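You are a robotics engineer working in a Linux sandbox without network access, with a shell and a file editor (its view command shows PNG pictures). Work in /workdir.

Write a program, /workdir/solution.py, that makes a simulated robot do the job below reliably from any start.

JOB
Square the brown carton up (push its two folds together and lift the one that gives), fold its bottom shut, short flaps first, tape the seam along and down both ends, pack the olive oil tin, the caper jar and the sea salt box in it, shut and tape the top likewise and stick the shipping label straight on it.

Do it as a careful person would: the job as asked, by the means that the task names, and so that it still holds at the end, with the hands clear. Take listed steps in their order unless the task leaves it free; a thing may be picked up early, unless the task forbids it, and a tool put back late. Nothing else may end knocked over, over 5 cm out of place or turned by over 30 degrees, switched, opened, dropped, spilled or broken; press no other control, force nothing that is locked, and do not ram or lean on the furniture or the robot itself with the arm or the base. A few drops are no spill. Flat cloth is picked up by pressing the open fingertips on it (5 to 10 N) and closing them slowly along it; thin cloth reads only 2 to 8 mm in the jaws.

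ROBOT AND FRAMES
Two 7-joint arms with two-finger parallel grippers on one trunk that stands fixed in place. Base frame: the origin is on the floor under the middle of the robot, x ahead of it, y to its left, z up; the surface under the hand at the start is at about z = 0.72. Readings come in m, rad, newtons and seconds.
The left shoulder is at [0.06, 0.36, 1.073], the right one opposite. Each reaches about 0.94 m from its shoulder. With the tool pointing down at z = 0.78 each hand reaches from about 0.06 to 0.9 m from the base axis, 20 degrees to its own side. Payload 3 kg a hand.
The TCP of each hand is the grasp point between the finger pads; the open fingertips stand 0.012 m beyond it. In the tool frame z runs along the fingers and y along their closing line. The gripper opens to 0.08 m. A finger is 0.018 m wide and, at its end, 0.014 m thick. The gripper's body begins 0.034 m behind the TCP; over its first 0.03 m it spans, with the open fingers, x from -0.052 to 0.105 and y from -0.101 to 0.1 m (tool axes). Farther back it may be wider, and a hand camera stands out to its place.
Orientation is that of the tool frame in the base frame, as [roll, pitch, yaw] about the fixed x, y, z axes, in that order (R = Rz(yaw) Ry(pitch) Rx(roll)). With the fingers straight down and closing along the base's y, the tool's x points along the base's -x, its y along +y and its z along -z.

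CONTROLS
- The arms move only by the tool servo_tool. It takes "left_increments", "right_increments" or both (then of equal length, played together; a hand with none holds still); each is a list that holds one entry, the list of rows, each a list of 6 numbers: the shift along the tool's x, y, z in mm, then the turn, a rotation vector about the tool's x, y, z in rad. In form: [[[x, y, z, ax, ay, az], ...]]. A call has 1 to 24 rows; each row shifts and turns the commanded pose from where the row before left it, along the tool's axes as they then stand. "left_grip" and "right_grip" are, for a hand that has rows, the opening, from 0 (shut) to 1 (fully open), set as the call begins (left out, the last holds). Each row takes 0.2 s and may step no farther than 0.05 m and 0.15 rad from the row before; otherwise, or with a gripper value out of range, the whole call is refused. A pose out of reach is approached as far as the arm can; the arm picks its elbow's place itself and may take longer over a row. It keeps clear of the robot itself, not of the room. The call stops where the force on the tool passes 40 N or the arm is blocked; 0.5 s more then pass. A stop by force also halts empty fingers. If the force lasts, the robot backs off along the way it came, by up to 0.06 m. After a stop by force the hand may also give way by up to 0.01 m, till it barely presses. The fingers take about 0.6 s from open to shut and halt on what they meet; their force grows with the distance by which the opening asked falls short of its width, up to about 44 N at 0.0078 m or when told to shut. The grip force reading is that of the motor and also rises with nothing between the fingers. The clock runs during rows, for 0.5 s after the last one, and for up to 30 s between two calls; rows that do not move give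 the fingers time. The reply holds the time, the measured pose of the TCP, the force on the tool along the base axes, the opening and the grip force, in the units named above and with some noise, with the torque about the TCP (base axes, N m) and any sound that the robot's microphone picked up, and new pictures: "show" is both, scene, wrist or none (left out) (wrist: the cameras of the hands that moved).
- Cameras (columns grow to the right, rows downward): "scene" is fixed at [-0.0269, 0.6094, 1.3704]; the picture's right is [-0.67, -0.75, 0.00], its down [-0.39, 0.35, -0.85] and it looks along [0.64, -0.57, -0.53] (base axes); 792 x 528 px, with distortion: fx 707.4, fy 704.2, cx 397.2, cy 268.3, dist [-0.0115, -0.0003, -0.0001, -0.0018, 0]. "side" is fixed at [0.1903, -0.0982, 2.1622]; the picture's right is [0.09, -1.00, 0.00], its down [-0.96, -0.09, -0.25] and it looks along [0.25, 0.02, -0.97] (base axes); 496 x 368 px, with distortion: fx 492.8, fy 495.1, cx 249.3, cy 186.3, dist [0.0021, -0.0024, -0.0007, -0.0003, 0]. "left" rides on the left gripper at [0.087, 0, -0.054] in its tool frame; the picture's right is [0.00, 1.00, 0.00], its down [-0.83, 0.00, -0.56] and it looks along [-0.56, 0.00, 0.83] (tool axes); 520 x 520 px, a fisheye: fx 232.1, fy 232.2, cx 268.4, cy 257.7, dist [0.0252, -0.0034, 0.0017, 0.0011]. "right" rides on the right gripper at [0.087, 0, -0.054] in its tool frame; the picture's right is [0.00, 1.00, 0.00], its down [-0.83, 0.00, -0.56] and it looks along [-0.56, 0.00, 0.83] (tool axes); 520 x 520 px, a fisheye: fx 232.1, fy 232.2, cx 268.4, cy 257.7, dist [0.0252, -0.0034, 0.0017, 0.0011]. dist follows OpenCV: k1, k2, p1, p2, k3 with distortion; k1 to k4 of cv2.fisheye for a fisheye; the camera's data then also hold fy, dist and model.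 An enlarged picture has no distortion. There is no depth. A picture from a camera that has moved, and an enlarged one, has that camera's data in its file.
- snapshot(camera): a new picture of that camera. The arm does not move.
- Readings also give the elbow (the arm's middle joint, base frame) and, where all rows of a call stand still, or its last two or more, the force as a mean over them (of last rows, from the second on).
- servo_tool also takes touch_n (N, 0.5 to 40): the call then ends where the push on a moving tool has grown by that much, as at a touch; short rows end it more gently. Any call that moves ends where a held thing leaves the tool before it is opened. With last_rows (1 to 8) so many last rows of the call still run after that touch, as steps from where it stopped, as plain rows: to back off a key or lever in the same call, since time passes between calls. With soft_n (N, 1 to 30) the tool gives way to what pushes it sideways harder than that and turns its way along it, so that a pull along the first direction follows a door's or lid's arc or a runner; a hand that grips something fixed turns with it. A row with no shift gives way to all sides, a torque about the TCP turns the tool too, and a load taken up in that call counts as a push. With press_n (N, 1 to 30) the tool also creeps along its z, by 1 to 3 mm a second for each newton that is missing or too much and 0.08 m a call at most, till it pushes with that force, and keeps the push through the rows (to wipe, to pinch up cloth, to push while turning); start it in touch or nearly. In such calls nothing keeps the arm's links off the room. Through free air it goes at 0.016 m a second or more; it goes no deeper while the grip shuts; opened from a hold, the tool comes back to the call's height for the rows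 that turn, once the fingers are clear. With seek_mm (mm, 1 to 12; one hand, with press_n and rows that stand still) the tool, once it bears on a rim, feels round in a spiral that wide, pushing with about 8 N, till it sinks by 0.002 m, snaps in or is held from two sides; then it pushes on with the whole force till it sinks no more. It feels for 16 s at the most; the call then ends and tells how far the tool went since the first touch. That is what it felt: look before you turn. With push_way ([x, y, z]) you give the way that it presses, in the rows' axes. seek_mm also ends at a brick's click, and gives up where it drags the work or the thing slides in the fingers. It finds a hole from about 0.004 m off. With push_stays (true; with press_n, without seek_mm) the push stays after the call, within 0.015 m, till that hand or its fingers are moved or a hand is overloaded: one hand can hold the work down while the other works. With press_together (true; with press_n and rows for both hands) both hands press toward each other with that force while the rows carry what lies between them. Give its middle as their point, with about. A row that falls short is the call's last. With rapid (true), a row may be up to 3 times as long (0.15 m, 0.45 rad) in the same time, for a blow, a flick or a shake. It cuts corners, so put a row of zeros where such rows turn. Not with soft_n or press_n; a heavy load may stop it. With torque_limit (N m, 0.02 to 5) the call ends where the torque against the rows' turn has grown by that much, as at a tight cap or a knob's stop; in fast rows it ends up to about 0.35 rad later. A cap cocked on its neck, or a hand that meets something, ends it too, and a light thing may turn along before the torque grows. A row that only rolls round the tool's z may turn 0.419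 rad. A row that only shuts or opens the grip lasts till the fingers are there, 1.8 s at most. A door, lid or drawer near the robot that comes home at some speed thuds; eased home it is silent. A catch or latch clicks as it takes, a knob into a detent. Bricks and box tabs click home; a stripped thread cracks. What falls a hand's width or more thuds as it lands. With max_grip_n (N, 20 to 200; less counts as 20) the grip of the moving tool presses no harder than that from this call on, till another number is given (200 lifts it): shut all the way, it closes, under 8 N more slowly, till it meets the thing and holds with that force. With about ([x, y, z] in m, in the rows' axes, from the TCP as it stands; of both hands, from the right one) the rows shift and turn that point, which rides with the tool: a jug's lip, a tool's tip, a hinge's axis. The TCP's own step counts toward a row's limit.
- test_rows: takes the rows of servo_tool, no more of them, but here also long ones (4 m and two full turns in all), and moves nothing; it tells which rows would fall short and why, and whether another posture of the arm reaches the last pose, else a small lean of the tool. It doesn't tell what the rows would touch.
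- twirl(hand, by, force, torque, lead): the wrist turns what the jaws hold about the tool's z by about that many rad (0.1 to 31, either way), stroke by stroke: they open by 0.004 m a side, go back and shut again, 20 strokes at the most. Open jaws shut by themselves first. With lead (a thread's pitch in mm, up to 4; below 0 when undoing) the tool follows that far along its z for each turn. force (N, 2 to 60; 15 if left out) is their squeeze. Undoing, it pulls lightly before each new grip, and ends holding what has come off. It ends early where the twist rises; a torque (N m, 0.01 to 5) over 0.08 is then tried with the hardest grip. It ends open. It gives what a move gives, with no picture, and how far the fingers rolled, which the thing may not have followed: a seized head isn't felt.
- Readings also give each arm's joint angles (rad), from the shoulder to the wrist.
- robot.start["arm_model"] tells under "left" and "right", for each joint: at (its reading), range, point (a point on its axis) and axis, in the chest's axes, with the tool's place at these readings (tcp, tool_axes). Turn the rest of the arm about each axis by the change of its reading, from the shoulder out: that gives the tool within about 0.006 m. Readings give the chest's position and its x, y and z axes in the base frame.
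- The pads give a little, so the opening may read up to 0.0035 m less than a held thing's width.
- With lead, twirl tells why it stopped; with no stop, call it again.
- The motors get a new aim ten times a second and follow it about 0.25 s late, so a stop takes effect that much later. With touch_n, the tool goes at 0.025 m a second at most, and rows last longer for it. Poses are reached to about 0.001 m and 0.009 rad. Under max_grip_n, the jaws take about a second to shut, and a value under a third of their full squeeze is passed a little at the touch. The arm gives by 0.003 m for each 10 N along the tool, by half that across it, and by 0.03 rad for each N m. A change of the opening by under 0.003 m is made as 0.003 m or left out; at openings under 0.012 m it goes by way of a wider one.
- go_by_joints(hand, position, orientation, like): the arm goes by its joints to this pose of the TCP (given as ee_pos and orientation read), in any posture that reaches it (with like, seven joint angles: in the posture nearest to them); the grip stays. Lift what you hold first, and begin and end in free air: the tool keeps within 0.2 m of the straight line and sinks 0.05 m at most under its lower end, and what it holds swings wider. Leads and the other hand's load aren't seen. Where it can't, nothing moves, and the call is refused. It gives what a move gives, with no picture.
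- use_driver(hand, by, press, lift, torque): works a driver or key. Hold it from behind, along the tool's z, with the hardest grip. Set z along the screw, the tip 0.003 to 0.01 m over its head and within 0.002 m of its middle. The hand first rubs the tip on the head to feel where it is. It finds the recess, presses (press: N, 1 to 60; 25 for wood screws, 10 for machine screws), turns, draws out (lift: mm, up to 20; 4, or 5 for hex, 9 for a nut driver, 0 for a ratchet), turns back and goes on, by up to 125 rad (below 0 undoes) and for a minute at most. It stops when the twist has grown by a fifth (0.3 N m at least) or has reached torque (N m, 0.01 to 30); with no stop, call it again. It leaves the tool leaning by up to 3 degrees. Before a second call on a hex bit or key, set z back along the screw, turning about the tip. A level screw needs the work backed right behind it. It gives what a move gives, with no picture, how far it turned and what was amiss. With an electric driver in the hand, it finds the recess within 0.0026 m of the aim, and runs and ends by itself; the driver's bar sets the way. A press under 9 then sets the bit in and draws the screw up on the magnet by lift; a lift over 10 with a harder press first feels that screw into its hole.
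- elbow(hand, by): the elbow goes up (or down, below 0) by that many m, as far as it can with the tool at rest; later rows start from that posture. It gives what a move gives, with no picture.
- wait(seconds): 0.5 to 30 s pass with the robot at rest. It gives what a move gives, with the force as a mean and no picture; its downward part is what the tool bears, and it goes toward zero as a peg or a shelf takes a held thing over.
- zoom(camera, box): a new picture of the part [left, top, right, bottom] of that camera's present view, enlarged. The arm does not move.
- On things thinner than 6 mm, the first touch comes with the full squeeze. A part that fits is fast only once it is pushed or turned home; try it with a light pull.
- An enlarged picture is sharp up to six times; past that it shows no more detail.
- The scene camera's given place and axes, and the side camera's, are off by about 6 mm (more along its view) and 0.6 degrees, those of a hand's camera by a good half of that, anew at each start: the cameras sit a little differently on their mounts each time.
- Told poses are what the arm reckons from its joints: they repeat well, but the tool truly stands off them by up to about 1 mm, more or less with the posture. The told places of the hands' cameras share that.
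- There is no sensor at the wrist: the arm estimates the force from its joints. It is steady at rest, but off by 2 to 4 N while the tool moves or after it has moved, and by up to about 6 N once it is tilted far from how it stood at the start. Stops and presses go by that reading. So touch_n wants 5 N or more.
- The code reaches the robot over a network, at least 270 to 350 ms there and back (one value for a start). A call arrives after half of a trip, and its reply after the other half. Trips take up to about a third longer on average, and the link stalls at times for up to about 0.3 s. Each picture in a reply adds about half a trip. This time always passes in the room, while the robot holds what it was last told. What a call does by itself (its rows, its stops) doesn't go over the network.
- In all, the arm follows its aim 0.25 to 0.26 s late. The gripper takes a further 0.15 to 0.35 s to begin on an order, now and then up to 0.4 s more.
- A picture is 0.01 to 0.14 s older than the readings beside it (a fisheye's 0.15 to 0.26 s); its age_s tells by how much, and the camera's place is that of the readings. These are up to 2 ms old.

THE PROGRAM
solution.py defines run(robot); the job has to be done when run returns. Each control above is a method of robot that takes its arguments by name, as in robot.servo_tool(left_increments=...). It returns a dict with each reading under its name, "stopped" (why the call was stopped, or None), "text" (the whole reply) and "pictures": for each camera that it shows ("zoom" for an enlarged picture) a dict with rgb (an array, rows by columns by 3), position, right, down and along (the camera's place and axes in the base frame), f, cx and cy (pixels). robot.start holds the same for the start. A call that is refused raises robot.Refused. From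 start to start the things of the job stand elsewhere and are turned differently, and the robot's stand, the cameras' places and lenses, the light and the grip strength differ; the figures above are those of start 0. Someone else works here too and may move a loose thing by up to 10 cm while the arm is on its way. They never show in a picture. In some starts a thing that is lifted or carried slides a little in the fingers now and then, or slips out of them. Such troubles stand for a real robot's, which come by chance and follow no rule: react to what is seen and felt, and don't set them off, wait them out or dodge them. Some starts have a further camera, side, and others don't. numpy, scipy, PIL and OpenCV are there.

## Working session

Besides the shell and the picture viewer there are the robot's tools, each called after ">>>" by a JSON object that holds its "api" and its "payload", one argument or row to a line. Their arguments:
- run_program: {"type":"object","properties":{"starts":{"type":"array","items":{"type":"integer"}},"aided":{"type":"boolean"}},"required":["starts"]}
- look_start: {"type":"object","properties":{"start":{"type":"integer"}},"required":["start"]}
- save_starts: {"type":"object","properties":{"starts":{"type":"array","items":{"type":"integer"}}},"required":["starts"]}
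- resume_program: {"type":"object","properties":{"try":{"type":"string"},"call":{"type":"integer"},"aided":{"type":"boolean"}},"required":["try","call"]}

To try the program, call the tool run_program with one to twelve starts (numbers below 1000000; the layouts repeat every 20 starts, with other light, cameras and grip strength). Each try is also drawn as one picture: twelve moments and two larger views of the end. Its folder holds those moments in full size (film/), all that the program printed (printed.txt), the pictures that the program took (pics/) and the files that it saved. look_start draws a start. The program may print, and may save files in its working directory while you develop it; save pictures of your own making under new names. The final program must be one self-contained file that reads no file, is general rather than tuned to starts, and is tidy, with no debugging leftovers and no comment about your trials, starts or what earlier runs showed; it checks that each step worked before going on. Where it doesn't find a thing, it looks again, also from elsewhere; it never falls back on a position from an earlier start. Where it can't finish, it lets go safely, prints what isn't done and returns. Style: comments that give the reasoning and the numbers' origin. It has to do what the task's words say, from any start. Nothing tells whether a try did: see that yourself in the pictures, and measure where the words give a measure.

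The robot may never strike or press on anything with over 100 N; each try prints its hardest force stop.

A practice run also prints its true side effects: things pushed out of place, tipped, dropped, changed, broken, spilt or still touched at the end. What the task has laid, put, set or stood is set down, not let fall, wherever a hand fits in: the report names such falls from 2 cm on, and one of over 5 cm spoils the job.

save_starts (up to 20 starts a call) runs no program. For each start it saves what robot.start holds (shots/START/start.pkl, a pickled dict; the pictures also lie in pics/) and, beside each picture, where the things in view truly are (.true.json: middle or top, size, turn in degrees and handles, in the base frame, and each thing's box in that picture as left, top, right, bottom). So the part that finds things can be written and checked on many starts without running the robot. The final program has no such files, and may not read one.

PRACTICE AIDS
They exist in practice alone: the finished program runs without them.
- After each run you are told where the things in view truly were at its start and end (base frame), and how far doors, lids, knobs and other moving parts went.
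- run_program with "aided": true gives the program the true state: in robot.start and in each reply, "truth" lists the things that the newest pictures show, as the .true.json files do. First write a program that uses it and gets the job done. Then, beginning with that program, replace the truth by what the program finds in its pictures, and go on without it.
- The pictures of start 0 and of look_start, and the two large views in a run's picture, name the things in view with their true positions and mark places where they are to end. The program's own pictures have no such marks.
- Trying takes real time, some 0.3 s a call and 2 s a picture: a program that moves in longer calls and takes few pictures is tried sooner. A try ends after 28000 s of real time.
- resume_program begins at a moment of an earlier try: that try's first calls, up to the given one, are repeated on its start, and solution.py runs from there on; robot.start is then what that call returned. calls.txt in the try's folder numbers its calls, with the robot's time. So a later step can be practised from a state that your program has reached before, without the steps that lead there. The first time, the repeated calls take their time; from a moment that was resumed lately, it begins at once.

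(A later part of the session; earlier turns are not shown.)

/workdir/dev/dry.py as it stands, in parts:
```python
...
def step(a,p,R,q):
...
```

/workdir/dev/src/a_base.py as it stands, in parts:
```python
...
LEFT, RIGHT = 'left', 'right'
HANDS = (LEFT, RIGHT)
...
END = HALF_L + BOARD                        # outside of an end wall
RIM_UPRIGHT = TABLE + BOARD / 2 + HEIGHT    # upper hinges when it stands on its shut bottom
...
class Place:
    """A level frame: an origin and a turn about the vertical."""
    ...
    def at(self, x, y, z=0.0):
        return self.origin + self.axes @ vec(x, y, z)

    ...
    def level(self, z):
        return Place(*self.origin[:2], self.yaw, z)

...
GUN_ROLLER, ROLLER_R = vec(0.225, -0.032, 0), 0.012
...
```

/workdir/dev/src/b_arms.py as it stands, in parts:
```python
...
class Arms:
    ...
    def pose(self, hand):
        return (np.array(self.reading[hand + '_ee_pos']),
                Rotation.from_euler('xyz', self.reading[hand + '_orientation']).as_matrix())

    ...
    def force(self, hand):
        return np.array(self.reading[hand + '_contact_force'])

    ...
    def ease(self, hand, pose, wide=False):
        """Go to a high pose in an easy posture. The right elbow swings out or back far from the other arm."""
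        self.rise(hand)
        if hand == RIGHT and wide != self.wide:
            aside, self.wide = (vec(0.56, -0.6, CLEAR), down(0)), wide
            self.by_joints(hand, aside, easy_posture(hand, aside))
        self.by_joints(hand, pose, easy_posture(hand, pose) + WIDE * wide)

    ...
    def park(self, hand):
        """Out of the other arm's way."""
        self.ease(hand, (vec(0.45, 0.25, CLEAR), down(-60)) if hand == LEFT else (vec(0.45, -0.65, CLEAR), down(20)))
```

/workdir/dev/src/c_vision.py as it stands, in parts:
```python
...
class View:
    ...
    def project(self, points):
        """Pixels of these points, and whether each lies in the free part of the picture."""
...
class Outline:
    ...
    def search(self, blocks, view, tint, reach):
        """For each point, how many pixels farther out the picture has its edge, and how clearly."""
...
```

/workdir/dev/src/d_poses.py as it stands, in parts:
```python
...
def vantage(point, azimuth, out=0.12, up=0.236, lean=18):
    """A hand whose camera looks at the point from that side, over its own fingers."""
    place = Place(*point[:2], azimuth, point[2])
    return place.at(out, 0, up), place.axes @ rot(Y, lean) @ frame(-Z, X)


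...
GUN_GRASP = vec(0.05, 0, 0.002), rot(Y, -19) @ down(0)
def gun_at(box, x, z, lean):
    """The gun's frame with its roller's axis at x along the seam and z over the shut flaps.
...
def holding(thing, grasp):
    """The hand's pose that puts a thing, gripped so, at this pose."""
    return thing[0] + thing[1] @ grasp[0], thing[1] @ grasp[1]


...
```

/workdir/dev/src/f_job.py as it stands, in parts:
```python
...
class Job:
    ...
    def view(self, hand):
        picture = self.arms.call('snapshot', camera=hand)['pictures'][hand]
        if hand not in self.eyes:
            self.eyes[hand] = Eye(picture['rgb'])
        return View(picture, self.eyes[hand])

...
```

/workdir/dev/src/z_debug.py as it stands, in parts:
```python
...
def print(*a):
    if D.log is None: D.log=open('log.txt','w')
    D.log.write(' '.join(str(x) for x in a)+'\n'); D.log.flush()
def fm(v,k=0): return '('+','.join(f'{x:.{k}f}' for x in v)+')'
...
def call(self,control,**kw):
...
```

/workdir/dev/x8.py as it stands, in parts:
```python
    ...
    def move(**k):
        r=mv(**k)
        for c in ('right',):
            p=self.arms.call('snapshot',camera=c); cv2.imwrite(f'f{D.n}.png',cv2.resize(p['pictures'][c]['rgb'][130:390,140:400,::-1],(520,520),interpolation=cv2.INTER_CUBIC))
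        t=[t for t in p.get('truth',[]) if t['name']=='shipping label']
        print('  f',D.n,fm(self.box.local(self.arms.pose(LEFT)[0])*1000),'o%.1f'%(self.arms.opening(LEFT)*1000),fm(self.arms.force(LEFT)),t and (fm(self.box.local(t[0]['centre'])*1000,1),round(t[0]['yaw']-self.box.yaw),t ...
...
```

```bash
cd /workdir/dev; grep -v "moved " ../runs/099_start148/log.txt | sed -n '/^\[5\]/,/^\[6\]/p;/^\[14\]/,/^\[15\]/p' | cut -c1-170; ./Q 099 148 463 486 R | cut -c1-70; ./M @99_148 4 500 y1_scene y1_right v499l v500r; sed -n 195,336p src/f_job.py
```

```text
[5] shutting and taping the bottom #133 t319
  hover v137l (-0.1,-1.2) 0.0 a0.71 b0.06
  #150 FORCE left (1,0,28)
shutting and taping the bottom: the long flaps jam
  TROUBLE1 #150 shut_and_tape:2448 fold_long:2240 
  #159 see (462,-178,35.8) d(-7,1) (17,-5,30,19,31) a0.35 e(13.5,10.8,0.0)max34.0 dyaw0.8 kbf=49 fbf=46 lbf=88 lw=87 rbf=89
  #159 see (441,-193,3.8) d(-13,1) (20,-5,10,0,7) a0.10 e(-7.8,-4.5,0.0)max66.8 dyaw-31.2 kbf=49 fbf=46 lbf=88 lw=87 rbf=89
  #159 see (435,-196,35.5) d(-4,-2) (16,12,33,35,30) a0.37 e(-13.2,-7.0,0.0)max30.9 dyaw0.5 kbf=49 fbf=46 lbf=88 lw=87 rbf=89
  #159 see (473,-204,86.6) d(5,4) (15,23,4,-9,14) a0.06 e(9.6,16.6,0.0)max81.2 dyaw-38.4 kbf=49 fbf=46 lbf=88 lw=87 rbf=89
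  #159 see (449,-187,35.5) d(-20,-9) (3,31,46,86,0) a0.58 e(0.2,1.5,0.0)max2.0 dyaw0.5 kbf=49 fbf=46 lbf=88 lw=87 rbf=89
  #159 see (446,-198,17.3) d(-8,-5) (4,81,4,75,12) a0.19 e(-2.3,-9.8,0.0)max41.4 dyaw-17.7 kbf=49 fbf=46 lbf=88 lw=87 rbf=89
  #159 see (448,-187,35.4) d(9,7) (3,86,46,87,37) a0.73 e(-0.3,1.7,0.0)max2.0 dyaw0.4 kbf=49 fbf=46 lbf=88 lw=87 rbf=89
  #159 see (436,-187,77.6) d(-3,-9) (-14,81,3,76,0) a0.12 e(10.9,27.8,0.0)max66.7 dyaw42.6 kbf=49 fbf=46 lbf=88 lw=87 rbf=89
  #159 see (448,-187,35.3) d(-21,-8) (3,89,49,89,50) a0.78 e(-0.4,1.7,0.0)max2.0 dyaw0.3 kbf=49 fbf=46 lbf=88 lw=87 rbf=89
  #159 see (445,-196,18.4) d(6,-2) (5,89,54,77,54) a0.24 e(-3.6,-7.4,0.0)max36.9 dyaw-16.6 kbf=49 fbf=46 lbf=88 lw=87 rbf=89
  #159 see (448,-187,35.3) d(-6,7) (3,89,49,89,50) a0.77 e(-0.4,1.7,0.0)max2.0 dyaw0.3 kbf=49 fbf=46 lbf=88 lw=87 rbf=89
  #159 see (438,-183,66.9) d(-1,-5) (-4,81,54,88,46) a0.13 e(-10.8,5.2,0.0)max70.4 dyaw31.9 kbf=49 fbf=46 lbf=88 lw=87 rbf=89
  #159 see (448,-187,35.2) d(-21,-8) (3,90,90,90,90) a0.63 e(-0.1,1.7,0.0)max1.8 dyaw0.2 kbf=49 fbf=46 lbf=88 lw=87 rbf=89
  #159 see (443,-188,22.5) d(4,-10) (9,90,90,90,90) a0.28 e(-5.2,0.1,0.0)max28.3 dyaw-12.5 kbf=49 fbf=46 lbf=88 lw=87 rbf=89
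  #159 see (448,-187,35.2) d(-6,7) (3,90,90,90,90) a0.62 e(-0.2,1.7,0.0)max1.9 dyaw0.2 kbf=49 fbf=46 lbf=88 lw=87 rbf=89
  #159 see (433,-180,73.4) d(-6,-2) (-12,90,90,90,90) a0.14 e(-5.1,-18.6,0.0)max67.3 dyaw38.4 kbf=49 fbf=46 lbf=88 lw=87 rbf=89
  #159 see (484,-161,36.4) d(15,17) (-0,-1,-0,1) a0.23 e(35.7,27.3,-12.3)max167.8 dyaw1.4 kbf=49 fbf=46 lbf=88 lw=87 rbf=89
  #159 see (476,-167,8.3) d(7,12) (-0,-0,0,-0) a0.09 e(27.6,21.9,-12.3)max126.7 dyaw-26.7 kbf=49 fbf=46 lbf=88 lw=87 rbf=89
  #159 see (483,-162,35.4) d(14,16) (-0,-0,-0,0) a0.19 e(55.6,-3.2,-12.3)max167.0 dyaw0.4 kbf=49 fbf=46 lbf=88 lw=87 rbf=89
  #159 see (413,-173,132.7) d(-26,5) (-0,-3,0,-1) a0.12 e(-9.3,39.5,-12.3)max126.8 dyaw7.7 kbf=49 fbf=46 lbf=88 lw=87 rbf=89
  #163 see (448,-187,35.4) d(-0,-0) (3,91,50,89,50) a0.79 e(-0.4,1.5,0.0)max2.0 dyaw0.4 kbf=49 fbf=46 lbf=88 lw=87 rbf=89
  plan_return (458,-162,-20.9)  0.0s
  hover v166l (-0.2,-0.7) -0.3 a0.83 b0.01
  #176 see (453,-158,-21.1) d(-5,4) (1,91,44,89,49) a0.72 e(-0.7,2.2,0.0)max2.9 dyaw-0.1 kbf=48 fbf=46 lbf=88 lw=89 rbf=88
  hover v179l (0.9,-1.4) 0.3 a0.95 b0.01
  #189 see (473,-177,39.1) d(1,5) (3,91,46,89,49) a0.82 e(-0.2,1.8,0.0)max2.2 dyaw0.1 kbf=48 fbf=46 lbf=88 lw=87 rbf=89
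  hover v193l (-0.5,-1.8) 0.1 a0.82 b0.02
  #206 see (468,-173,39.8) d(-4,4) (3,90,90,90,90) a0.82 e(-0.7,1.5,0.0)max1.9 dyaw-0.2 kbf=90 fbf=90 ftf=6 lbf=90 lw=87 rbf=90
  find_gun gun (401,-464,30.8) e(0.5,1.4,-0.2)
  refit v212r (401,-464,30.7) e(0.6,1.4,-0.3) a0.64 d2.7
  refit v214r (401,-464,30.7) e(0.5,1.1,-0.3) a0.76 d1.1
  gun lifted handle (-13.8,-0.3,0.9) centre (86.7,16.6,1.3) ff22 o22.0
  #241 servo heard: snap
  gun after handle (-13.8,0.4,-0.5) centre (87.3,17.0,2.2) ff22 o22.0
  #259 see (472,-174,40.2) d(4,-1) (3,90,90,90,90) a0.66 e(0.1,1.9,0.0)max2.1 dyaw0.2 kbf=90 fbf=90 lbf=90 lw=87 rbf=90
  tape (1.000,0.068,0.068) v258l
[6] laying it on its end #259 t639
[14] shutting and taping the top #424 t1043
  hover v428l (-0.4,-1.7) -0.1 a0.86 b0.01
  #447 see (407,-102,50.0) d(-1,-11) (-1,90,90,90,90) a0.78 e(-1.4,1.6,0.3)max2.5 dyaw0.0 kbf=90 ktf=90 fbf=90 ftf=90 lbf=90 ltf=90 lw=89 rbf=90 rtf=90
  find_gun gun (401,-462,30.6) e(-0.1,2.1,0.6)
  refit v454r (401,-462,30.6) e(-0.2,1.8,0.6) a0.66 d1.2
  refit v456r (401,-462,30.6) e(-0.0,1.3,0.6) a0.70 d1.2
  gun lifted handle (-13.1,-0.8,-0.1) centre (87.4,16.0,0.3) ff22 o22.0
  #469 servo heard: rip, snap, rip
  #470 servo heard: snap, rip, rip
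  #481 servo heard: rip, rip, snap, rip
  #482 servo heard: snap
  gun after handle (-13.3,0.0,0.3) centre (87.8,16.6,0.7) ff22 o22.0
  #500 see (409,-103,50.6) d(2,-0) (-1,90,90,90,90) a0.84 e(0.4,1.3,0.3)max2.0 dyaw0.6 kbf=90 ktf=90 ftf=90 lbf=90 ltf=90 lw=89 rtf=90
  tape (1.000,0.072,0.072) v499l
[15] sticking the label on #500 t1249
465 1144 servo (548,-30,1086) F(-0,-1,-2) o22.0 q(-0.53,0.92,1.18,1.55
466 1146 servo (547,62,1002) F(0,-1,-3) o22.0 q(-0.24,1.09,1.04,1.37,0
468 1149 servo (559,76,931) F(0,1,-3) o22.0 q(-0.11,1.24,0.96,1.19,0.2
469 1152 servo (563,82,910) F(4,4,-2) o23.1 q(-0.01,1.32,0.91,1.00,0.2
470 1157 servo (530,43,1000) F(-0,0,-3) o22.0 q(-0.32,1.04,1.06,1.51,0
471 1160 servo (506,14,1005) F(1,1,10) o22.7 q(-0.49,0.97,1.14,1.72,0.
472 1164 servo (470,-28,1010) F(2,1,12) o23.1 q(-0.69,0.88,1.23,1.95,0
473 1166 servo (471,-28,1010) F(2,1,13) o23.1 q(-0.69,0.88,1.23,1.95,0
474 1171 servo (471,-28,1009) F(0,0,11) o23.1 q(-0.69,0.88,1.23,1.95,0
475 1174 servo (471,-28,1009) F(1,-0,9) o23.1 q(-0.69,0.88,1.23,1.95,0
476 1177 servo (470,-28,1009) F(1,-0,9) o23.1 q(-0.69,0.88,1.23,1.95,0
477 1182 servo (350,-173,1012) F(2,1,12) o22.9 q(-1.53,0.87,1.63,2.57,
478 1185 servo (306,-224,1003) F(1,0,2) o23.1 q(-1.83,0.94,1.68,2.72,0
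479 1191 servo (259,-280,968) F(0,-1,-2) o22.2 q(-2.09,1.04,1.54,2.84,
480 1196 servo (226,-319,904) F(1,0,-2) o22.2 q(-2.15,1.12,1.20,2.81,-
481 1201 servo (234,-309,860) F(-3,-6,-1) o23.5 q(-2.00,1.16,1.04,2.75
482 1205 servo (269,-268,916) F(-0,-3,-3) o24.0 q(-1.91,1.07,1.33,2.80
483 1208 servo (248,-293,917) F(2,-1,-2) o24.0 q(-2.03,1.03,1.35,2.83,
484 1211 servo (511,-290,1081) F(-0,-2,-2) o22.0 q(-1.19,0.85,1.33,1.8
485 1213 servo (511,-291,1081) F(0,-2,-2) o22.0 q(-1.19,0.85,1.33,1.82
    # ------------------------------------------------------------ the goods

    def cleared(self, planner, *arguments):
        """The planner's choice, with the goods that are in its way set aside."""
        self.room.stuck = set()
        while True:
            plan = planner(self.room, *arguments)
            if plan.choice is None:
                raise Trouble(f'there is no room ({planner.__name__})')
            stuck = next((name for name in plan.blocking if not self.set_aside(name, plan.points)), None)
            if not stuck:
                return plan.choice
            self.room.stuck.add(stuck)

    def see_good(self, name):
        goods = self.room.goods
        self.arms.park(RIGHT)
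        place, view = self.seek(name, lambda views: find_good(name, views, self.room.on_table), LEFT, goods[name].origin)
        goods[name] = Place(*place.origin[:2], wrap(place.yaw, goods[name].yaw, 180))
        if name == TIN:
            goods[name] = spout_ahead(goods[name], [view])
        return view

    def take(self, name, view, grip, packing, goal):
        """Grip the good that was just found in this view, and lift it off the table; goal is where the hand will take it."""
        arms, goods = self.arms, self.room.goods
        pose = good_grip(name, goods[name], *grip, packing)
        arms.ready(raised(pose, 0.2), pose, raised(pose, 0.2), raised(goal, 0.18), goal)
        arms.go(left=raised(pose, 0.2), grip=0.074)
        # Someone may move it while the hand is on its way, so the last look is from 12 mm over it.
        for height in (0.09, PACKING[name].depth + 0.012):
            arms.move(left=raised(pose, height), step=0.02, rest=2)
            place = refit(good_model(name, GOODS[name]), goods[name], GOOD_TINTS[name], view, self.view(LEFT))
            if not place:
                raise Trouble(f'the {name} has been moved')
            goods[name], pose = place, good_grip(name, place, *grip, packing)
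        if arms.move(left=pose, step=CREEP, touch_n=7)['stopped']:
            raise Trouble(f'a finger met something at the {name}')
        self.put_back = lambda: self.put_on_table(name, good_grip(name, place, *grip[:2], 0, packing), CARRY)
        arms.grip(LEFT, 0, max_grip_n=PACKING[name].force)
        arms.move(left=raised(pose, 0.03), step=0.01)
        self.check_held(name)

    def check_held(self, name):
        if abs(self.arms.opening(LEFT) - GOODS[name][1]) > 0.006:
            self.put_back = None
            self.arms.grip(LEFT, 0.074, max_grip_n=200)
            raise Trouble(f'the {name} is not between the fingers')

    def put(self, name, way, height, early):
        """Carry a good over at that height and set it down along way.

        If it has slid in the fingers it touches before the way's end, but by no more than early.
        """
        arms = self.arms
        arms.move(left=raised(arms.aim[LEFT], height - arms.aim[LEFT][0][2]), step=0.03)
        self.check_held(name)
        arms.go(left=raised(way[0], height - way[0][0][2]), step=0.03, turn=0.1)
        self.check_held(name)
        arms.move(left=way[0], step=0.015, touch_n=12)
        arms.move(left=way[1:], step=CREEP, turn=0.03, touch_n=10)
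        self.check_held(name)
        if arms.pose(LEFT)[0][2] > way[-1][0][2] + early:
            arms.move(left=way[0], step=0.01)
            raise Trouble(f'the {name} met something on its way down')
        self.put_back = None
        arms.grip(LEFT, GOODS[name][1] + 0.007, max_grip_n=200)
        arms.move(left=way[0], step=0.01)
        arms.rise(LEFT)

    def put_on_table(self, name, pose, height, early=math.inf):
        self.put(name, [raised(pose, 0.05), raised(pose, 0.001)], height, early)

    def drag(self, hand, top, opening, body, own, taking):
        """Drag a thing under the fingertips to where it can be taken; the arguments are those of plan_dragging."""
        arms = self.arms
        way = plan_dragging(self.room, hand, top, opening, body, own, self.carton_solid(), taking).choice
        if not way:
            raise Trouble('there is no room to drag a thing clear')
        arms.ease(hand, raised(way[0], 0.3))
        arms.move(**{hand: raised(way[0], 0.025)}, grip=opening, step=0.025)
        arms.move(**{hand: raised(way[0], -0.01)}, step=CREEP, touch_n=7)
        # 4 mm past the touch make some 14 N, and the fingers' ends grip twice as well as the table.
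        depth = arms.aim[hand][0][2] - way[0][0][2] - 0.004
        arms.move(**{hand: [raised(pose, depth) for pose in way]}, step=0.008, turn=0.08, rest=1)
        arms.move(**{hand: raised(way[-1], 0.03)}, step=0.01)
        arms.rise(hand)

    def set_aside(self, name, needed):
        """Move a good off the needed points; False if it can't be taken or has nowhere to go."""
        room = self.room
        view = self.see_good(name)
        grip = plan_pick(room, name, self.carton_solid(), False).choice
        spot = grip and plan_parking(room, name, grip, self.carton_solid(), needed, self.wanted, self.packing_place).choice
        if spot:
            goal = good_grip(name, spot, *grip[:2], 0, False)
            self.take(name, view, grip, False, goal)
            self.put_on_table(name, goal, TABLE + 0.2, 0.016)
            room.goods[name] = spot
        return bool(spot)

    def make_way_to(self, name):
        """Let the hand get at a good that is to be packed. One that has been put under a splayed flap needs that flap up first."""
        room = self.room
        if self.splayed() and plan_pick(room, name, open_carton(self.box), True).choice is None:
            if not self.set_aside(name, dots(self.carton_blocks())):
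                self.unsplay()
        if not self.splayed():
            needed = sweep(self.clouds.top, self.box)()
            if crowding(room, name, room.goods[name], self.box) > 8 and not self.set_aside(name, needed):
                # The jar would topple, but the hand gets round it anywhere.
                if name != JAR:
                    self.drag(LEFT, room.goods[name].level(TABLE + GOODS[name][2]), 0.008, good_dots(name), (name,),
                              lambda place: plan_pick(room, name, self.carton_solid(), False, place).cost)
                if not self.set_aside(name, needed):
                    raise Trouble(f'the {name} is too near the carton')
            self.splay()
        self.cleared(plan_pick, name, open_carton(self.box), True)

    def pack(self, name):
        room = self.room
        # On a second try it may be in the carton already.
        if not lies_in(name, self.box, self.last_views):
            view = self.see_good(name)
            plan = plan_pick(room, name, open_carton(self.box), True)
            if plan.choice is None or plan.blocking or not self.splayed():
                self.make_way_to(name)
                view = self.see_good(name)
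                plan = plan_pick(room, name, open_carton(self.box), True)
            if plan.choice is None or plan.blocking:
                raise Trouble(f'the hand does not fit at the {name}')
            box = self.box
            way = [top_grip(box.shifted(x, 0), TABLE + z, lean) for x, z, lean in PACKING[name].way]
            self.take(name, view, plan.choice, True, way[-1])
            self.put(name, way, CARRY, 0.014)
            # A wall may hide it, but it was held down to the floor, so it is in there unless the carton was elsewhere.
            views = self.see_carton()
            if self.box.apart(box) > 0.02 and not lies_in(name, self.box, views):
                raise Trouble(f'the {name} is not in the carton')
        del room.goods[name]

    # ------------------------------------------------------------ squaring and turning
```

View /tmp/a.jpg

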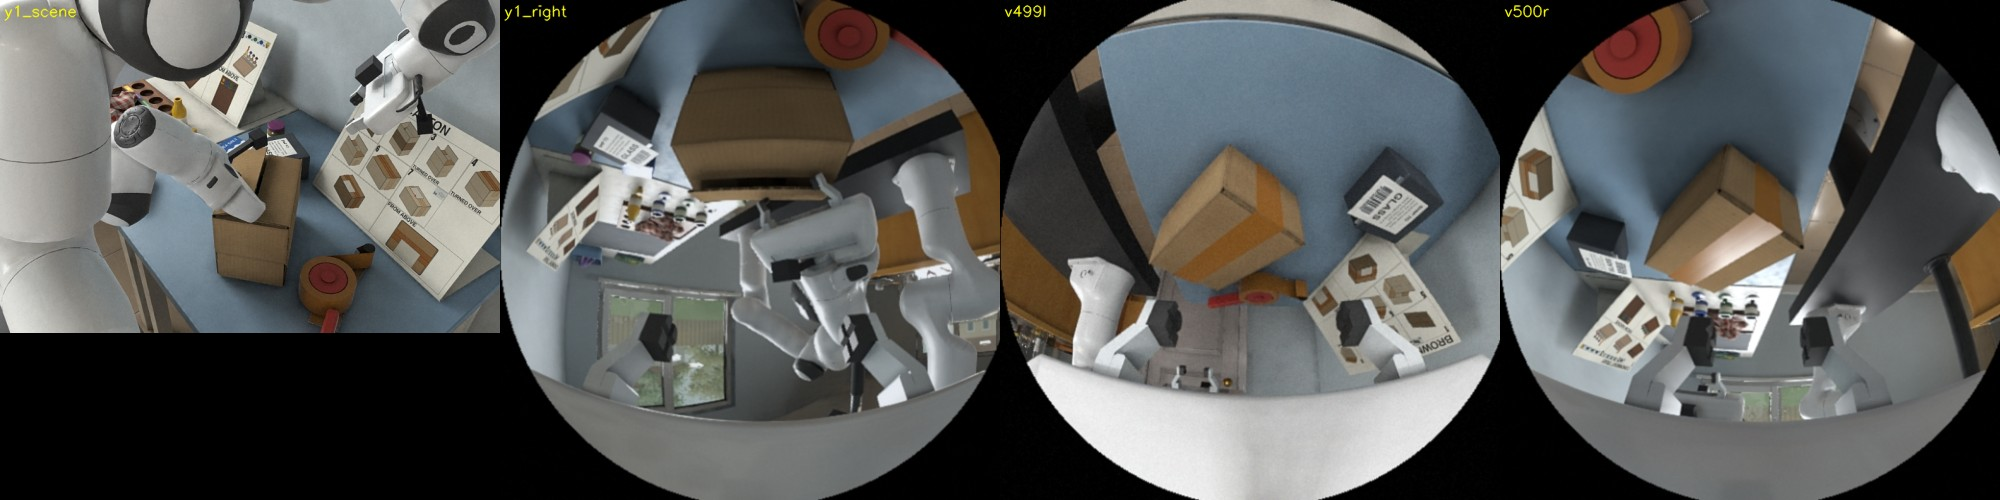

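```bash
cd /workdir/dev; for r in 081 099; do for d in ../runs/${r}_start*; do echo -n "${d##*start}: "; grep "heard.*snap" $d/log.txt | sed 's/ servo heard//; s/rip/r/g; s/snap/S/g; s/[, ]//g' | tr '\n' ' '; echo; done; done; grep -n "snapshot" ../runs/099_start148/calls.txt | sed -n '/^\(5[0-2][0-9]\|49[0-9]\):/p' | head; cat > x11.py <<'E'
def do(self,name,step): step()
Job.do=do
def stick(self):
    arms=self.arms; box=self.box
    for hand,s in ((LEFT,1),(RIGHT,-1)):
        try:
            arms.ease(hand, vantage(box.at(s*0.1,0,-0.04), box.yaw + 135 - 90 * s - 20*s, 0.13, 0.14, 20))
        except Trouble as t: print(t)
        v=self.view(hand); px,_=v.project(np.array([box.at(s*END,y,z) for y in (-.06,.06) for z in (0.01,-.1)]+[box.at(s*0.05,0,0)]))
        lo,hi=px.min(0)-10,px.max(0)+10
        p=arms.call('zoom',camera=hand,box=[int(lo[0]),int(lo[1]),int(hi[0]),int(hi[1])]); cv2.imwrite(f'g{hand}.png',p['pictures']['zoom']['rgb'][...,::-1])
        arms.park(hand)
Job.stick_label=stick
E
./B 099_start148 15 x11.py
```

```text
121: #188:S #428:rrSr #430:S 
122: #152:S #401:Sr #410:Sr #412:S #488:rrSr #490:S 
124: #128:Srr #139:S #204:Srr #215:S #280:Srrr #291:S #356:Srr #367:S 
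125: #152:S 
129: #188:S 
130: #213:S #452:rrSr #454:S 
132: #176:S #432:rrSr #434:S 
134: #152:S #430:rrSr #432:S 
136: #138:S #374:rrSr #376:S 
137: #173:S #412:rrSr #414:S 
138: #164:S #401:rrSr #403:S 
139: #174:S #408:rrSr #410:S 
140: #155:S #393:rrSr #395:S 
143: #173:S #452:rrSr #454:S 
144: #139:S #416:rrSr #418:S 
145: #154:S #393:rrSr #395:S 
146: #162:S #400:rrSr #402:S 
147: #140:S #376:rrSr #378:S 
148: #241:S #469:rSr #470:Srr #481:rrSr #482:S 
149: #175:S #455:rrSr #457:S 
150: #186:S #425:rrSr #427:S 
151: #153:S #388:rrSr #390:S 
153: #153:S #393:rrSr #395:S 
155: #139:S #395:rrSr #397:S 
499:499 1249.5 s snapshot
500:500 1250.1 s snapshot
504:504 1257.6 s snapshot
505:505 1258.2 s snapshot
509:509 1266.1 s snapshot
510:510 1266.6 s snapshot
518:518 1287.4 s snapshot
519:519 1288.1 s snapshot
524:524 1296.4 s snapshot
resume 099_start148 call 500
```

>>> {"api": "resume_program", "payload": {
  "try": "099_start148",
  "call": 500,
  "aided": true
}}

```text
start 148: the program ran to its end; ended at 1266 s after 13 calls; force stops 0; side effects: none; picture: runs/100_start148/film.png
truly, at the start (base frame, m): brown carton middle [0.481, -0.05, 0.722], turned -98.0 degrees; olive oil tin middle [0.334, 0.145, 0.74], turned -129.0 degrees; brown carton inside top [0.437, -0.044, 0.793], turned -98.0 degrees; caper jar middle [0.472, 0.142, 0.753], turned -36.0 degrees; sea salt box middle [0.615, 0.115, 0.74], turned 12.0 degrees; shipping label middle [0.656, -0.008, 0.795], turned -108.0 degrees; brown carton back top flap middle [0.547, -0.2, 0.731], turned to 0.0 degrees (shut 90.0, open 0.0); brown carton right top flap middle [0.538, -0.235, 0.724], turned to -0.0 degrees (shut 90.0, open 0.0); yellow stopper middle [0.583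, 0.265, 0.733], turned -90.0 degrees; blue lid middle [0.498, 0.265, 0.732], turned -90.0 degrees; brown carton back wall middle [0.461, -0.188, 0.731], turned to 178.0 degrees (shut 90.0, open 0.0); oil cruet middle [0.583, 0.34, 0.767], turned -90.0 degrees; brown carton right wall middle [0.456, -0.223, 0.724], turned to 2.0 degrees (shut 90.0, open 0.0); red tape gun middle [0.467, -0.407, 0.749], turned 31.0 degrees; salt pot middle [0.498, 0.34, 0.743], turned -90.0 degrees; green lid middle [0.413, 0.265, 0.732], turned -90.0 degrees
truly, at the end (base frame, m): brown carton middle [0.353, -0.06, 0.772], turned 50.0 degrees; olive oil tin middle [0.423, -0.083, 0.747], turned 50.0 degrees; brown carton inside top [0.408, -0.106, 0.728], turned 50.0 degrees; caper jar middle [0.361, -0.158, 0.76], turned -33.0 degrees; sea salt box middle [0.41, -0.096, 0.787], turned 51.0 degrees; shipping label middle [0.656, -0.008, 0.795], turned -108.0 degrees; oregano pot middle [0.413, 0.34, 0.743], turned -90.0 degrees; green lid middle [0.413, 0.265, 0.732], turned -90.0 degrees; salt pot middle [0.498, 0.34, 0.743], turned -90.0 degrees; blue lid middle [0.498, 0.265, 0.732], turned -90.0 degrees; oil cruet middle [0.583, 0.34, 0.767], turned -90.0 degrees; yellow stopper middle [0.583, 0.265, 0.733], turned -90.0 degrees; pepper pot middle [0.328, 0.34, 0.743], turned -90.0 degrees; black lid middle [0.328, 0.265, 0.732], turned -90.0 degrees; brown carton right top flap middle [0.454, -0.051, 0.819], turned to 90.0 degrees (shut 90.0, open 0.0); brown carton right wall middle [0.477, -0.023, 0.772], turned to 89.1 degrees (shut 90.0, open 0.0)
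truly, parts that move: brown carton back top flap turns from 90 (shut) to 0 (open) degrees: 0 at the start, -141.1 to 90.3 on the way, 90.3 at the end; brown carton right top flap turns from 90 (shut) to 0 (open) degrees: -0 at the start, -3.9 to 96.4 on the way, 90 at the end; brown carton back wall turns from 90 (shut) to 0 (open) degrees: 178 at the start, 80.8 to 178 on the way, 90.9 at the end; brown carton right wall turns from 90 (shut) to 0 (open) degrees: 2 at the start, 2 to 99.3 on the way, 89.1 at the end; brown carton left bottom flap turns from 90 (shut) to 0 (open) degrees: 0 at the start, 0 to 138.5 on the way, 89.7 at the end; brown carton front bottom flap turns from 90 (shut) to 0 (open) degrees: 0 at the start, -0.1 to 90.4 on the way, 90 at the end; brown carton left wall turns from 90 (shut) to 0 (open) degrees: 2 at the start, 2 to 99.3 on the way, 89.1 at the end; brown carton back bottom flap turns from 90 (shut) to 0 (open) degrees: 0 at the start, -1.5 to 90.3 on the way, 90 at the end
```

```bash
cd /workdir/dev; cat ../runs/100_start148/log.txt; ./M @100_148 2 800 gleft gright; grep -n "PACKING\b" -B8 -A12 src/a_base.py | sed -n 1,60p; grep -n "^PACKING" -B10 -A8 src/d_poses.py
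```

```text
[15] sticking the label on #501 t1246
DONE t1265
```

View /tmp/a.jpg

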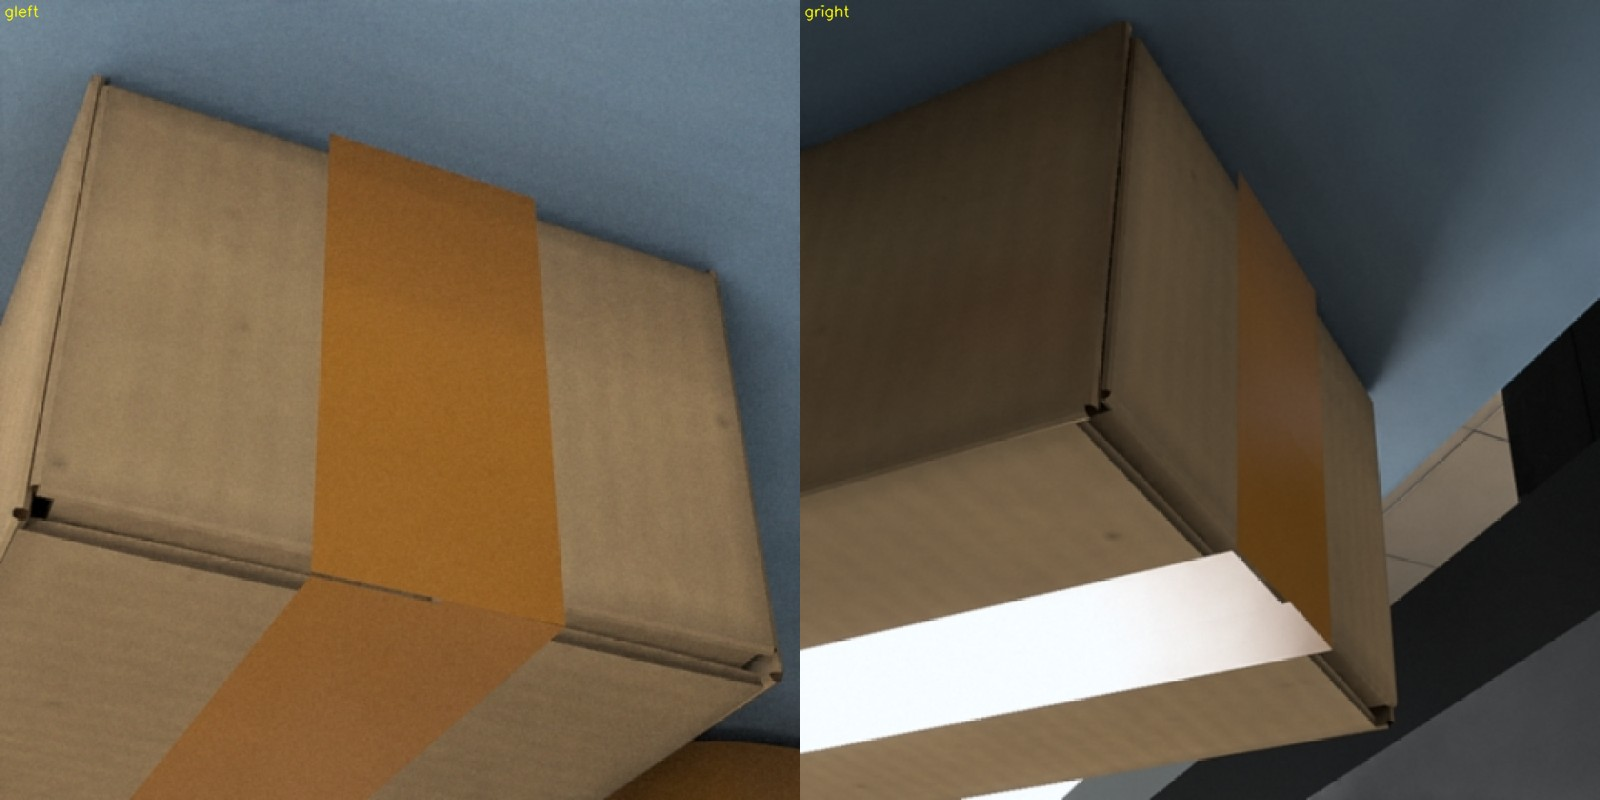

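```bash
cd /workdir/dev; grep -v "moved " ../runs/099_start140/log.txt | sed -n '/^\[14\]/,/^\[15\]/p' | cut -c1-120;  ./Q 099 140 390 396 R | cut -c1-60; grep -n "def gun_at" -A10 src/d_poses.py; grep -n "PACKING = " -B10 -A8 src/*.py | cut -c1-200
```

```text
[14] shutting and taping the top #336 t801
  hover v340l (0.0,0.0) 0.1 a0.90 b0.00
  #359 see (452,-141,43.5) d(-2,-8) (-1,90,90,90,90) a0.77 e(-1.0,-1.3,0.3)max2.0 dyaw0.5 kbf=90 ktf=90 fbf=90 ftf=90 lb
  find_gun gun (474,-388,10.4) e(2.0,1.2,0.4)
  refit v366r (474,-388,10.5) e(2.2,1.5,0.5) a0.69 d0.6
  refit v368r (474,-387,10.3) e(3.0,1.9,0.3) a0.56 d2.3
  gun lifted handle (-15.8,1.1,0.0) centre (84.7,17.5,1.2) ff40 o22.0
  #393 servo heard: rip, rip, snap, rip
  #395 servo heard: snap
  gun after handle (-15.9,1.3,0.3) centre (85.2,17.7,-0.2) ff40 o22.1
  #413 see (452,-140,43.6) d(0,1) (-1,90,90,90,90) a0.86 e(-1.4,-0.1,0.3)max1.8 dyaw0.6 ktf=90 fbf=90 ftf=90 lbf=90 ltf=
  tape (1.000,0.072,0.072) v412l
[15] sticking the label on #413 t1008
390 944 servo (338,-251,1004) F(1,3,4) o21.9 q(-1.87,1.07,1.
391 950 servo (285,-301,968) F(0,4,-9) o22.0 q(-2.14,1.17,1.
392 955 servo (248,-336,903) F(2,3,-10) o22.0 q(-2.24,1.27,1
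393 960 servo (253,-332,860) F(-5,-2,-8) o22.0 q(-2.13,1.29,
394 964 servo (289,-296,917) F(-0,2,-10) o22.2 q(-2.02,1.18,
395 965 servo (299,-287,926) F(-1,1,-9) o22.2 q(-1.97,1.16,1
396 967 servo (282,-304,926) F(1,3,-8) o22.1 q(-2.06,1.15,1.
210:def gun_at(box, x, z, lean):
211-    """The gun's frame with its roller's axis at x along the seam and z over the shut flaps.
212-
213-    At lean 0 its nose points straight down; a greater lean tips the handle toward the robot.
214-    """
215-    axes = box.axes @ rot(Y, -lean) @ np.column_stack([-Z, X, -Y])
216-    return box.at(x, 0, BOARD + z) - axes @ GUN_ROLLER, axes
217-
218-
219-def holding(thing, grasp):
220-    """The hand's pose that puts a thing, gripped so, at this pose."""
src/e_room.py-377-    return room.choose(options)
src/e_room.py-378-
src/e_room.py-379-
src/e_room.py-380-# How each good is taken and laid in. The hand's body is wider than the carton, so the
src/e_room.py-381-# fingertips stop 0.06 m over its floor, and the camera keeps them in its near half.
src/e_room.py-382-# The tin is held off its middle, no farther than a 21 N grip bears, picked with a
src/e_room.py-383-# lean and laid in without, so that its far end touches down first. The jar comes
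src/e_room.py-384-# down along the near wall, past the tin, with the hand leaning away from the short
src/e_room.py-385-# flap. The salt box lies on the tin. way: x, height and lean of the fingertips.
src/e_room.py-386-Packing = collections.namedtuple('Packing', 'behind depth lean force way')
src/e_room.py:387:PACKING = {TIN: Packing(0.036, 0.015, -15, 36, ((-0.018, 0.12, 0), (-0.018, 0.082, 0), (-0.005, 0.068, 0), (-0.005, 0.062, 0))),
src/e_room.py-388-           JAR: Packing(0, 0.015, 16, 25, ((-0.053, 0.16, 26), (-0.069, 0.13, 26), (-0.073, 0.09, 22), (-0.072, 0.069, 16))),
src/e_room.py-389-           SALT: Packing(0.012, 0.017, 0, 20, ((-0.005, 0.125, 0), (-0.005, 0.072, 0)))}
src/e_room.py-390-
src/e_room.py-391-
src/e_room.py-392-def good_grip(name, place, turn, lean, roll, packing):
src/e_room.py-393-    """The hand at a good, its camera turned so far from the good's x; at the middle unless it is for packing.
src/e_room.py-394-
src/e_room.py-395-    A roll lifts one end of the hand's body over a neighbour; the good tips with the jaws as they shut.
```

```bash
cd /workdir/dev; cat > x12.py <<'E'
def do(self,name,step): step()
Job.do=do
def tape(self):
    arms=self.arms; arms.aim={h:arms.pose(h) for h in HANDS}; box=Place(.452,-.141,43.5).level(RIM_UPRIGHT); r=ROLLER_R; wall=-END-r
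    def gun(x,z,lean): return holding(gun_at(box,x,z,lean),GUN_GRASP)
    arms.move(right=gun(wall+0.004,-0.008,72),step=0.0035,rest=2)
    for z in np.arange(-0.011,-0.0561,-0.003):
        arms.heard=''; arms.move(right=gun(wall+0.004,z,72),step=0.0035); print(' z%.0f'%(z*1000),arms.heard,fm(arms.force(RIGHT)))
Job.shut_and_tape=tape
E
./B 099_start140 14 last=15 x12.py
```

```text
resume 099_start140 call 336
```

>>> {"api": "resume_program", "payload": {
  "try": "099_start140",
  "call": 392,
  "aided": true
}}

```text
start 140: the program ran to its end; ended at 970 s after 18 calls; force stops 0; side effects: order front top is still touched; order gun is still touched; picture: runs/101_start140/film.png
truly, at the start (base frame, m): brown carton middle [0.5, -0.024, 0.722], turned -61.0 degrees; olive oil tin middle [0.42, 0.186, 0.74], turned -87.0 degrees; brown carton inside top [0.461, -0.046, 0.793], turned -61.0 degrees; caper jar middle [0.762, 0.175, 0.753], turned -163.0 degrees; sea salt box middle [0.631, 0.162, 0.74], turned 100.0 degrees; shipping label middle [0.782, 0.058, 0.795], turned -89.0 degrees; blue lid middle [0.598, 0.365, 0.732], turned -90.0 degrees; green lid middle [0.513, 0.365, 0.732], turned -90.0 degrees; yellow stopper middle [0.683, 0.365, 0.733], turned -90.0 degrees; salt pot middle [0.598, 0.44, 0.743], turned -90.0 degrees; oregano pot middle [0.513, 0.44, 0.743], turned -90.0 degrees; oil cruet middle [0.683, 0.44, 0.767], turned -90.0 degrees; black lid middle [0.428, 0.365, 0.732], turned -90.0 degrees; pepper pot middle [0.428, 0.44, 0.743], turned -90.0 degrees; brown carton back wall middle [0.568, -0.146, 0.731], turned to 178.0 degrees (shut 90.0, open 0.0); brown carton back top flap middle [0.643, -0.104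, 0.731], turned to 0.0 degrees (shut 90.0, open 0.0)
truly, at the end (base frame, m): brown carton middle [0.403, -0.089, 0.772], turned 43.0 degrees; olive oil tin middle [0.468, -0.124, 0.746], turned -137.0 degrees; brown carton inside top [0.452, -0.141, 0.728], turned 43.0 degrees; caper jar middle [0.4, -0.187, 0.76], turned 164.0 degrees; sea salt box middle [0.455, -0.134, 0.786], turned 43.0 degrees; shipping label middle [0.782, 0.058, 0.795], turned -89.0 degrees; brown carton front top flap middle [0.427, -0.115, 0.823], turned to 90.3 degrees (shut 90.0, open 0.0); red tape gun middle [0.281, -0.304, 0.86], turned 44.0 degrees; brown carton left top flap middle [0.401, -0.189, 0.819], turned to 89.9 degrees (shut 90.0, open 0.0); brown carton right top flap middle [0.505, -0.092, 0.819], turned to 89.9 degrees (shut 90.0, open 0.0); brown carton back top flap middle [0.478, -0.166, 0.823], turned to 90.3 degrees (shut 90.0, open 0.0); brown carton front bottom flap middle [0.427, -0.115, 0.722], turned to 90.0 degrees (shut 90.0, open 0.0); brown carton left wall middle [0.375, -0.213, 0.772], turned to 89.1 degrees (shut 90.0, open 0.0); brown carton left bottom flap middle [0.401, -0.189, 0.725], turned to 89.7 degrees (shut 90.0, open 0.0); brown carton back wall middle [0.503, -0.192, 0.772], turned to 90.9 degrees (shut 90.0, open 0.0); brown carton back bottom flap middle [0.478, -0.166, 0.722], turned to 90.0 degrees (shut 90.0, open 0.0)
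truly, parts that move: brown carton back wall turns from 90 (shut) to 0 (open) degrees: 178 at the start, 81 to 178 on the way, 90.9 at the end; brown carton back top flap turns from 90 (shut) to 0 (open) degrees: 0 at the start, -139.8 to 90.3 on the way, 90.3 at the end; brown carton left wall turns from 90 (shut) to 0 (open) degrees: 2 at the start, 2 to 99 on the way, 89.1 at the end; brown carton left bottom flap turns from 90 (shut) to 0 (open) degrees: 0 at the start, 0 to 140.5 on the way, 89.7 at the end; brown carton left top flap turns from 90 (shut) to 0 (open) degrees: 0 at the start, -3.3 to 107.9 on the way, 89.9 at the end; brown carton front bottom flap turns from 90 (shut) to 0 (open) degrees: 0 at the start, 0 to 90.3 on the way, 90 at the end; brown carton front top flap turns from 90 (shut) to 0 (open) degrees: 0 at the start, -141.7 to 90.3 on the way, 90.3 at the end; brown carton back bottom flap turns from 90 (shut) to 0 (open) degrees: 0 at the start, -1.4 to 90.4 on the way, 90 at the end
```

```bash
cd /workdir/dev; grep -v heard.*servo ../runs/101_start140/log.txt | cut -c1-100
```

```text
[14] shutting and taping the top #337 t950
 z-11  (-6,-2,-8)
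 z-14  (-5,-3,-8)
 z-17  (-4,-2,-8)
 z-20 heard: rip (-5,-2,-8)
 z-23  (-5,-3,-8)
 z-26  (-5,-3,-8)
 z-29  (-6,-2,-9)
 z-32  (-5,-2,-7)
 z-35  (-6,-3,-8)
 z-38 heard: rip (-5,-3,-8)
 z-41  (-5,-2,-8)
 z-44  (-4,-1,-9)
 z-47  (-6,-2,-9)
  #352 servo heard: snap, rip
 z-50 heard: snap, rip (-5,-2,-7)
 z-53  (-5,-2,-7)
 z-56  (-5,-3,-8)
DONE t970
```

```bash
cd /workdir/dev; cat > /tmp/t.py <<'E'
import re,sys,glob
for d in sorted(glob.glob(f'/workdir/runs/{sys.argv[1]}_start*')):
    log=open(d+'/log.txt').read(); m=re.search(r'\[9\].*#(\d+)',log); n=re.search(r'\[10\].*#(\d+)',log)
    if not(m and n): continue
    rows=[l.split() for l in open(d+'/q.txt') if int(m[1])<int(l.split()[0])<=int(n[1])]
    ff=re.search(r'ff(\d+)',log)[1]
    for a,b in zip(rows,rows[1:]):
        if float(b[5][1:])>float(a[5][1:])+4 and float(a[5][1:])<70 and float(a[5][1:])>45: print(d[-3:],'ff',ff,a[0],a[3],a[4],a[5],'->',b[4],b[5])
E
python /tmp/t.py 099; grep -n "^GOODS\|^RIM_\|^HAND\|^BODY\|^TIP" -A2 src/a_base.py | cut -c1-220
```

```text
140 ff 40 236 L(367,215,1100) F(-0,1,1) o60.3 -> F(-0,2,1) o74.2
140 ff 40 248 L(453,-135,796) F(1,0,0) o53.8 -> F(0,0,2) o60.8
143 ff 31 275 L(550,84,1101) F(0,2,-1) o60.3 -> F(1,2,0) o74.3
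143 ff 31 287 L(634,84,783) F(-1,1,-1) o49.3 -> F(-1,2,1) o59.2
143 ff 31 294 L(414,141,1101) F(0,2,0) o59.2 -> F(0,2,-1) o74.3
143 ff 31 307 L(461,-169,796) F(-0,0,-0) o53.8 -> F(-0,0,2) o60.8
144 ff 22 220 L(372,176,1100) F(1,2,-1) o60.4 -> F(-1,1,-1) o74.4
144 ff 22 233 L(436,-147,796) F(-0,0,-3) o54.0 -> F(-0,0,-2) o60.8
145 ff 30 234 L(367,192,1100) F(2,1,-1) o60.4 -> F(0,-1,-1) o74.2
145 ff 30 247 L(457,-188,795) F(0,-1,-1) o53.8 -> F(1,0,2) o61.1
146 ff 38 242 L(421,235,1100) F(1,0,1) o60.2 -> F(-1,0,0) o74.4
146 ff 38 254 L(452,-125,796) F(2,-2,0) o53.8 -> F(0,-2,-0) o60.7
147 ff 25 218 L(362,94,1100) F(1,-2,-1) o60.5 -> F(2,-1,-1) o74.4
147 ff 25 230 L(480,-289,796) F(0,-0,0) o53.9 -> F(0,-0,-1) o61.1
148 ff 22 322 L(290,186,1100) F(0,-1,0) o60.5 -> F(-1,-0,2) o74.4
148 ff 22 336 L(402,-96,797) F(-1,-0,-2) o53.9 -> F(-0,0,0) o60.9
149 ff 27 273 L(414,111,1100) F(-1,0,-0) o60.3 -> F(-1,2,2) o74.4
149 ff 27 286 L(447,-205,797) F(-3,0,3) o53.8 -> F(-1,0,2) o60.8
150 ff 41 267 L(598,221,1100) F(-0,2,-1) o60.5 -> F(-2,2,-1) o74.5
150 ff 41 279 L(381,-77,796) F(0,2,1) o54.2 -> F(-0,2,-0) o61.2
151 ff 34 232 L(366,94,1100) F(1,-0,0) o60.3 -> F(0,0,2) o74.3
151 ff 34 244 L(488,-284,795) F(0,2,-0) o54.1 -> F(1,2,3) o61.0
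153 ff 32 233 L(371,170,1100) F(0,1,-2) o60.2 -> F(-3,1,1) o74.3
153 ff 32 247 L(432,-134,796) F(1,0,-1) o54.0 -> F(1,2,3) o61.0
155 ff 24 238 L(433,223,1119) F(-2,0,0) o60.5 -> F(-3,-1,1) o74.3
155 ff 24 251 L(486,-199,796) F(-3,0,1) o53.8 -> F(-3,-0,4) o61.0
17:HANDS = (LEFT, RIGHT)
18-SIDE = {LEFT: 1, RIGHT: -1}
19-X, Y, Z = np.eye(3)
--
24:TIP = 0.012                                 # fingertips beyond the TCP
25-OPEN = 0.08
26-LENS = np.array([0.087, 0.0, -0.054])       # hand camera, in tool axes
--
36:RIM_UPRIGHT = TABLE + BOARD / 2 + HEIGHT    # upper hinges when it stands on its shut bottom
37:RIM_UPENDED = TABLE + FLAP + HEIGHT         # and when it stands on its open flaps
38-
39-# The goods: length, width and height as they lie, and their colour's name.
--
41:GOODS = {TIN: (0.122, 0.054, 0.04), JAR: (0.052, 0.052, 0.065), SALT: (0.08, 0.054, 0.04)}
42-LABEL_L, LABEL_W, LABEL_Z = 0.114, 0.076, TABLE + 0.075
43-
```

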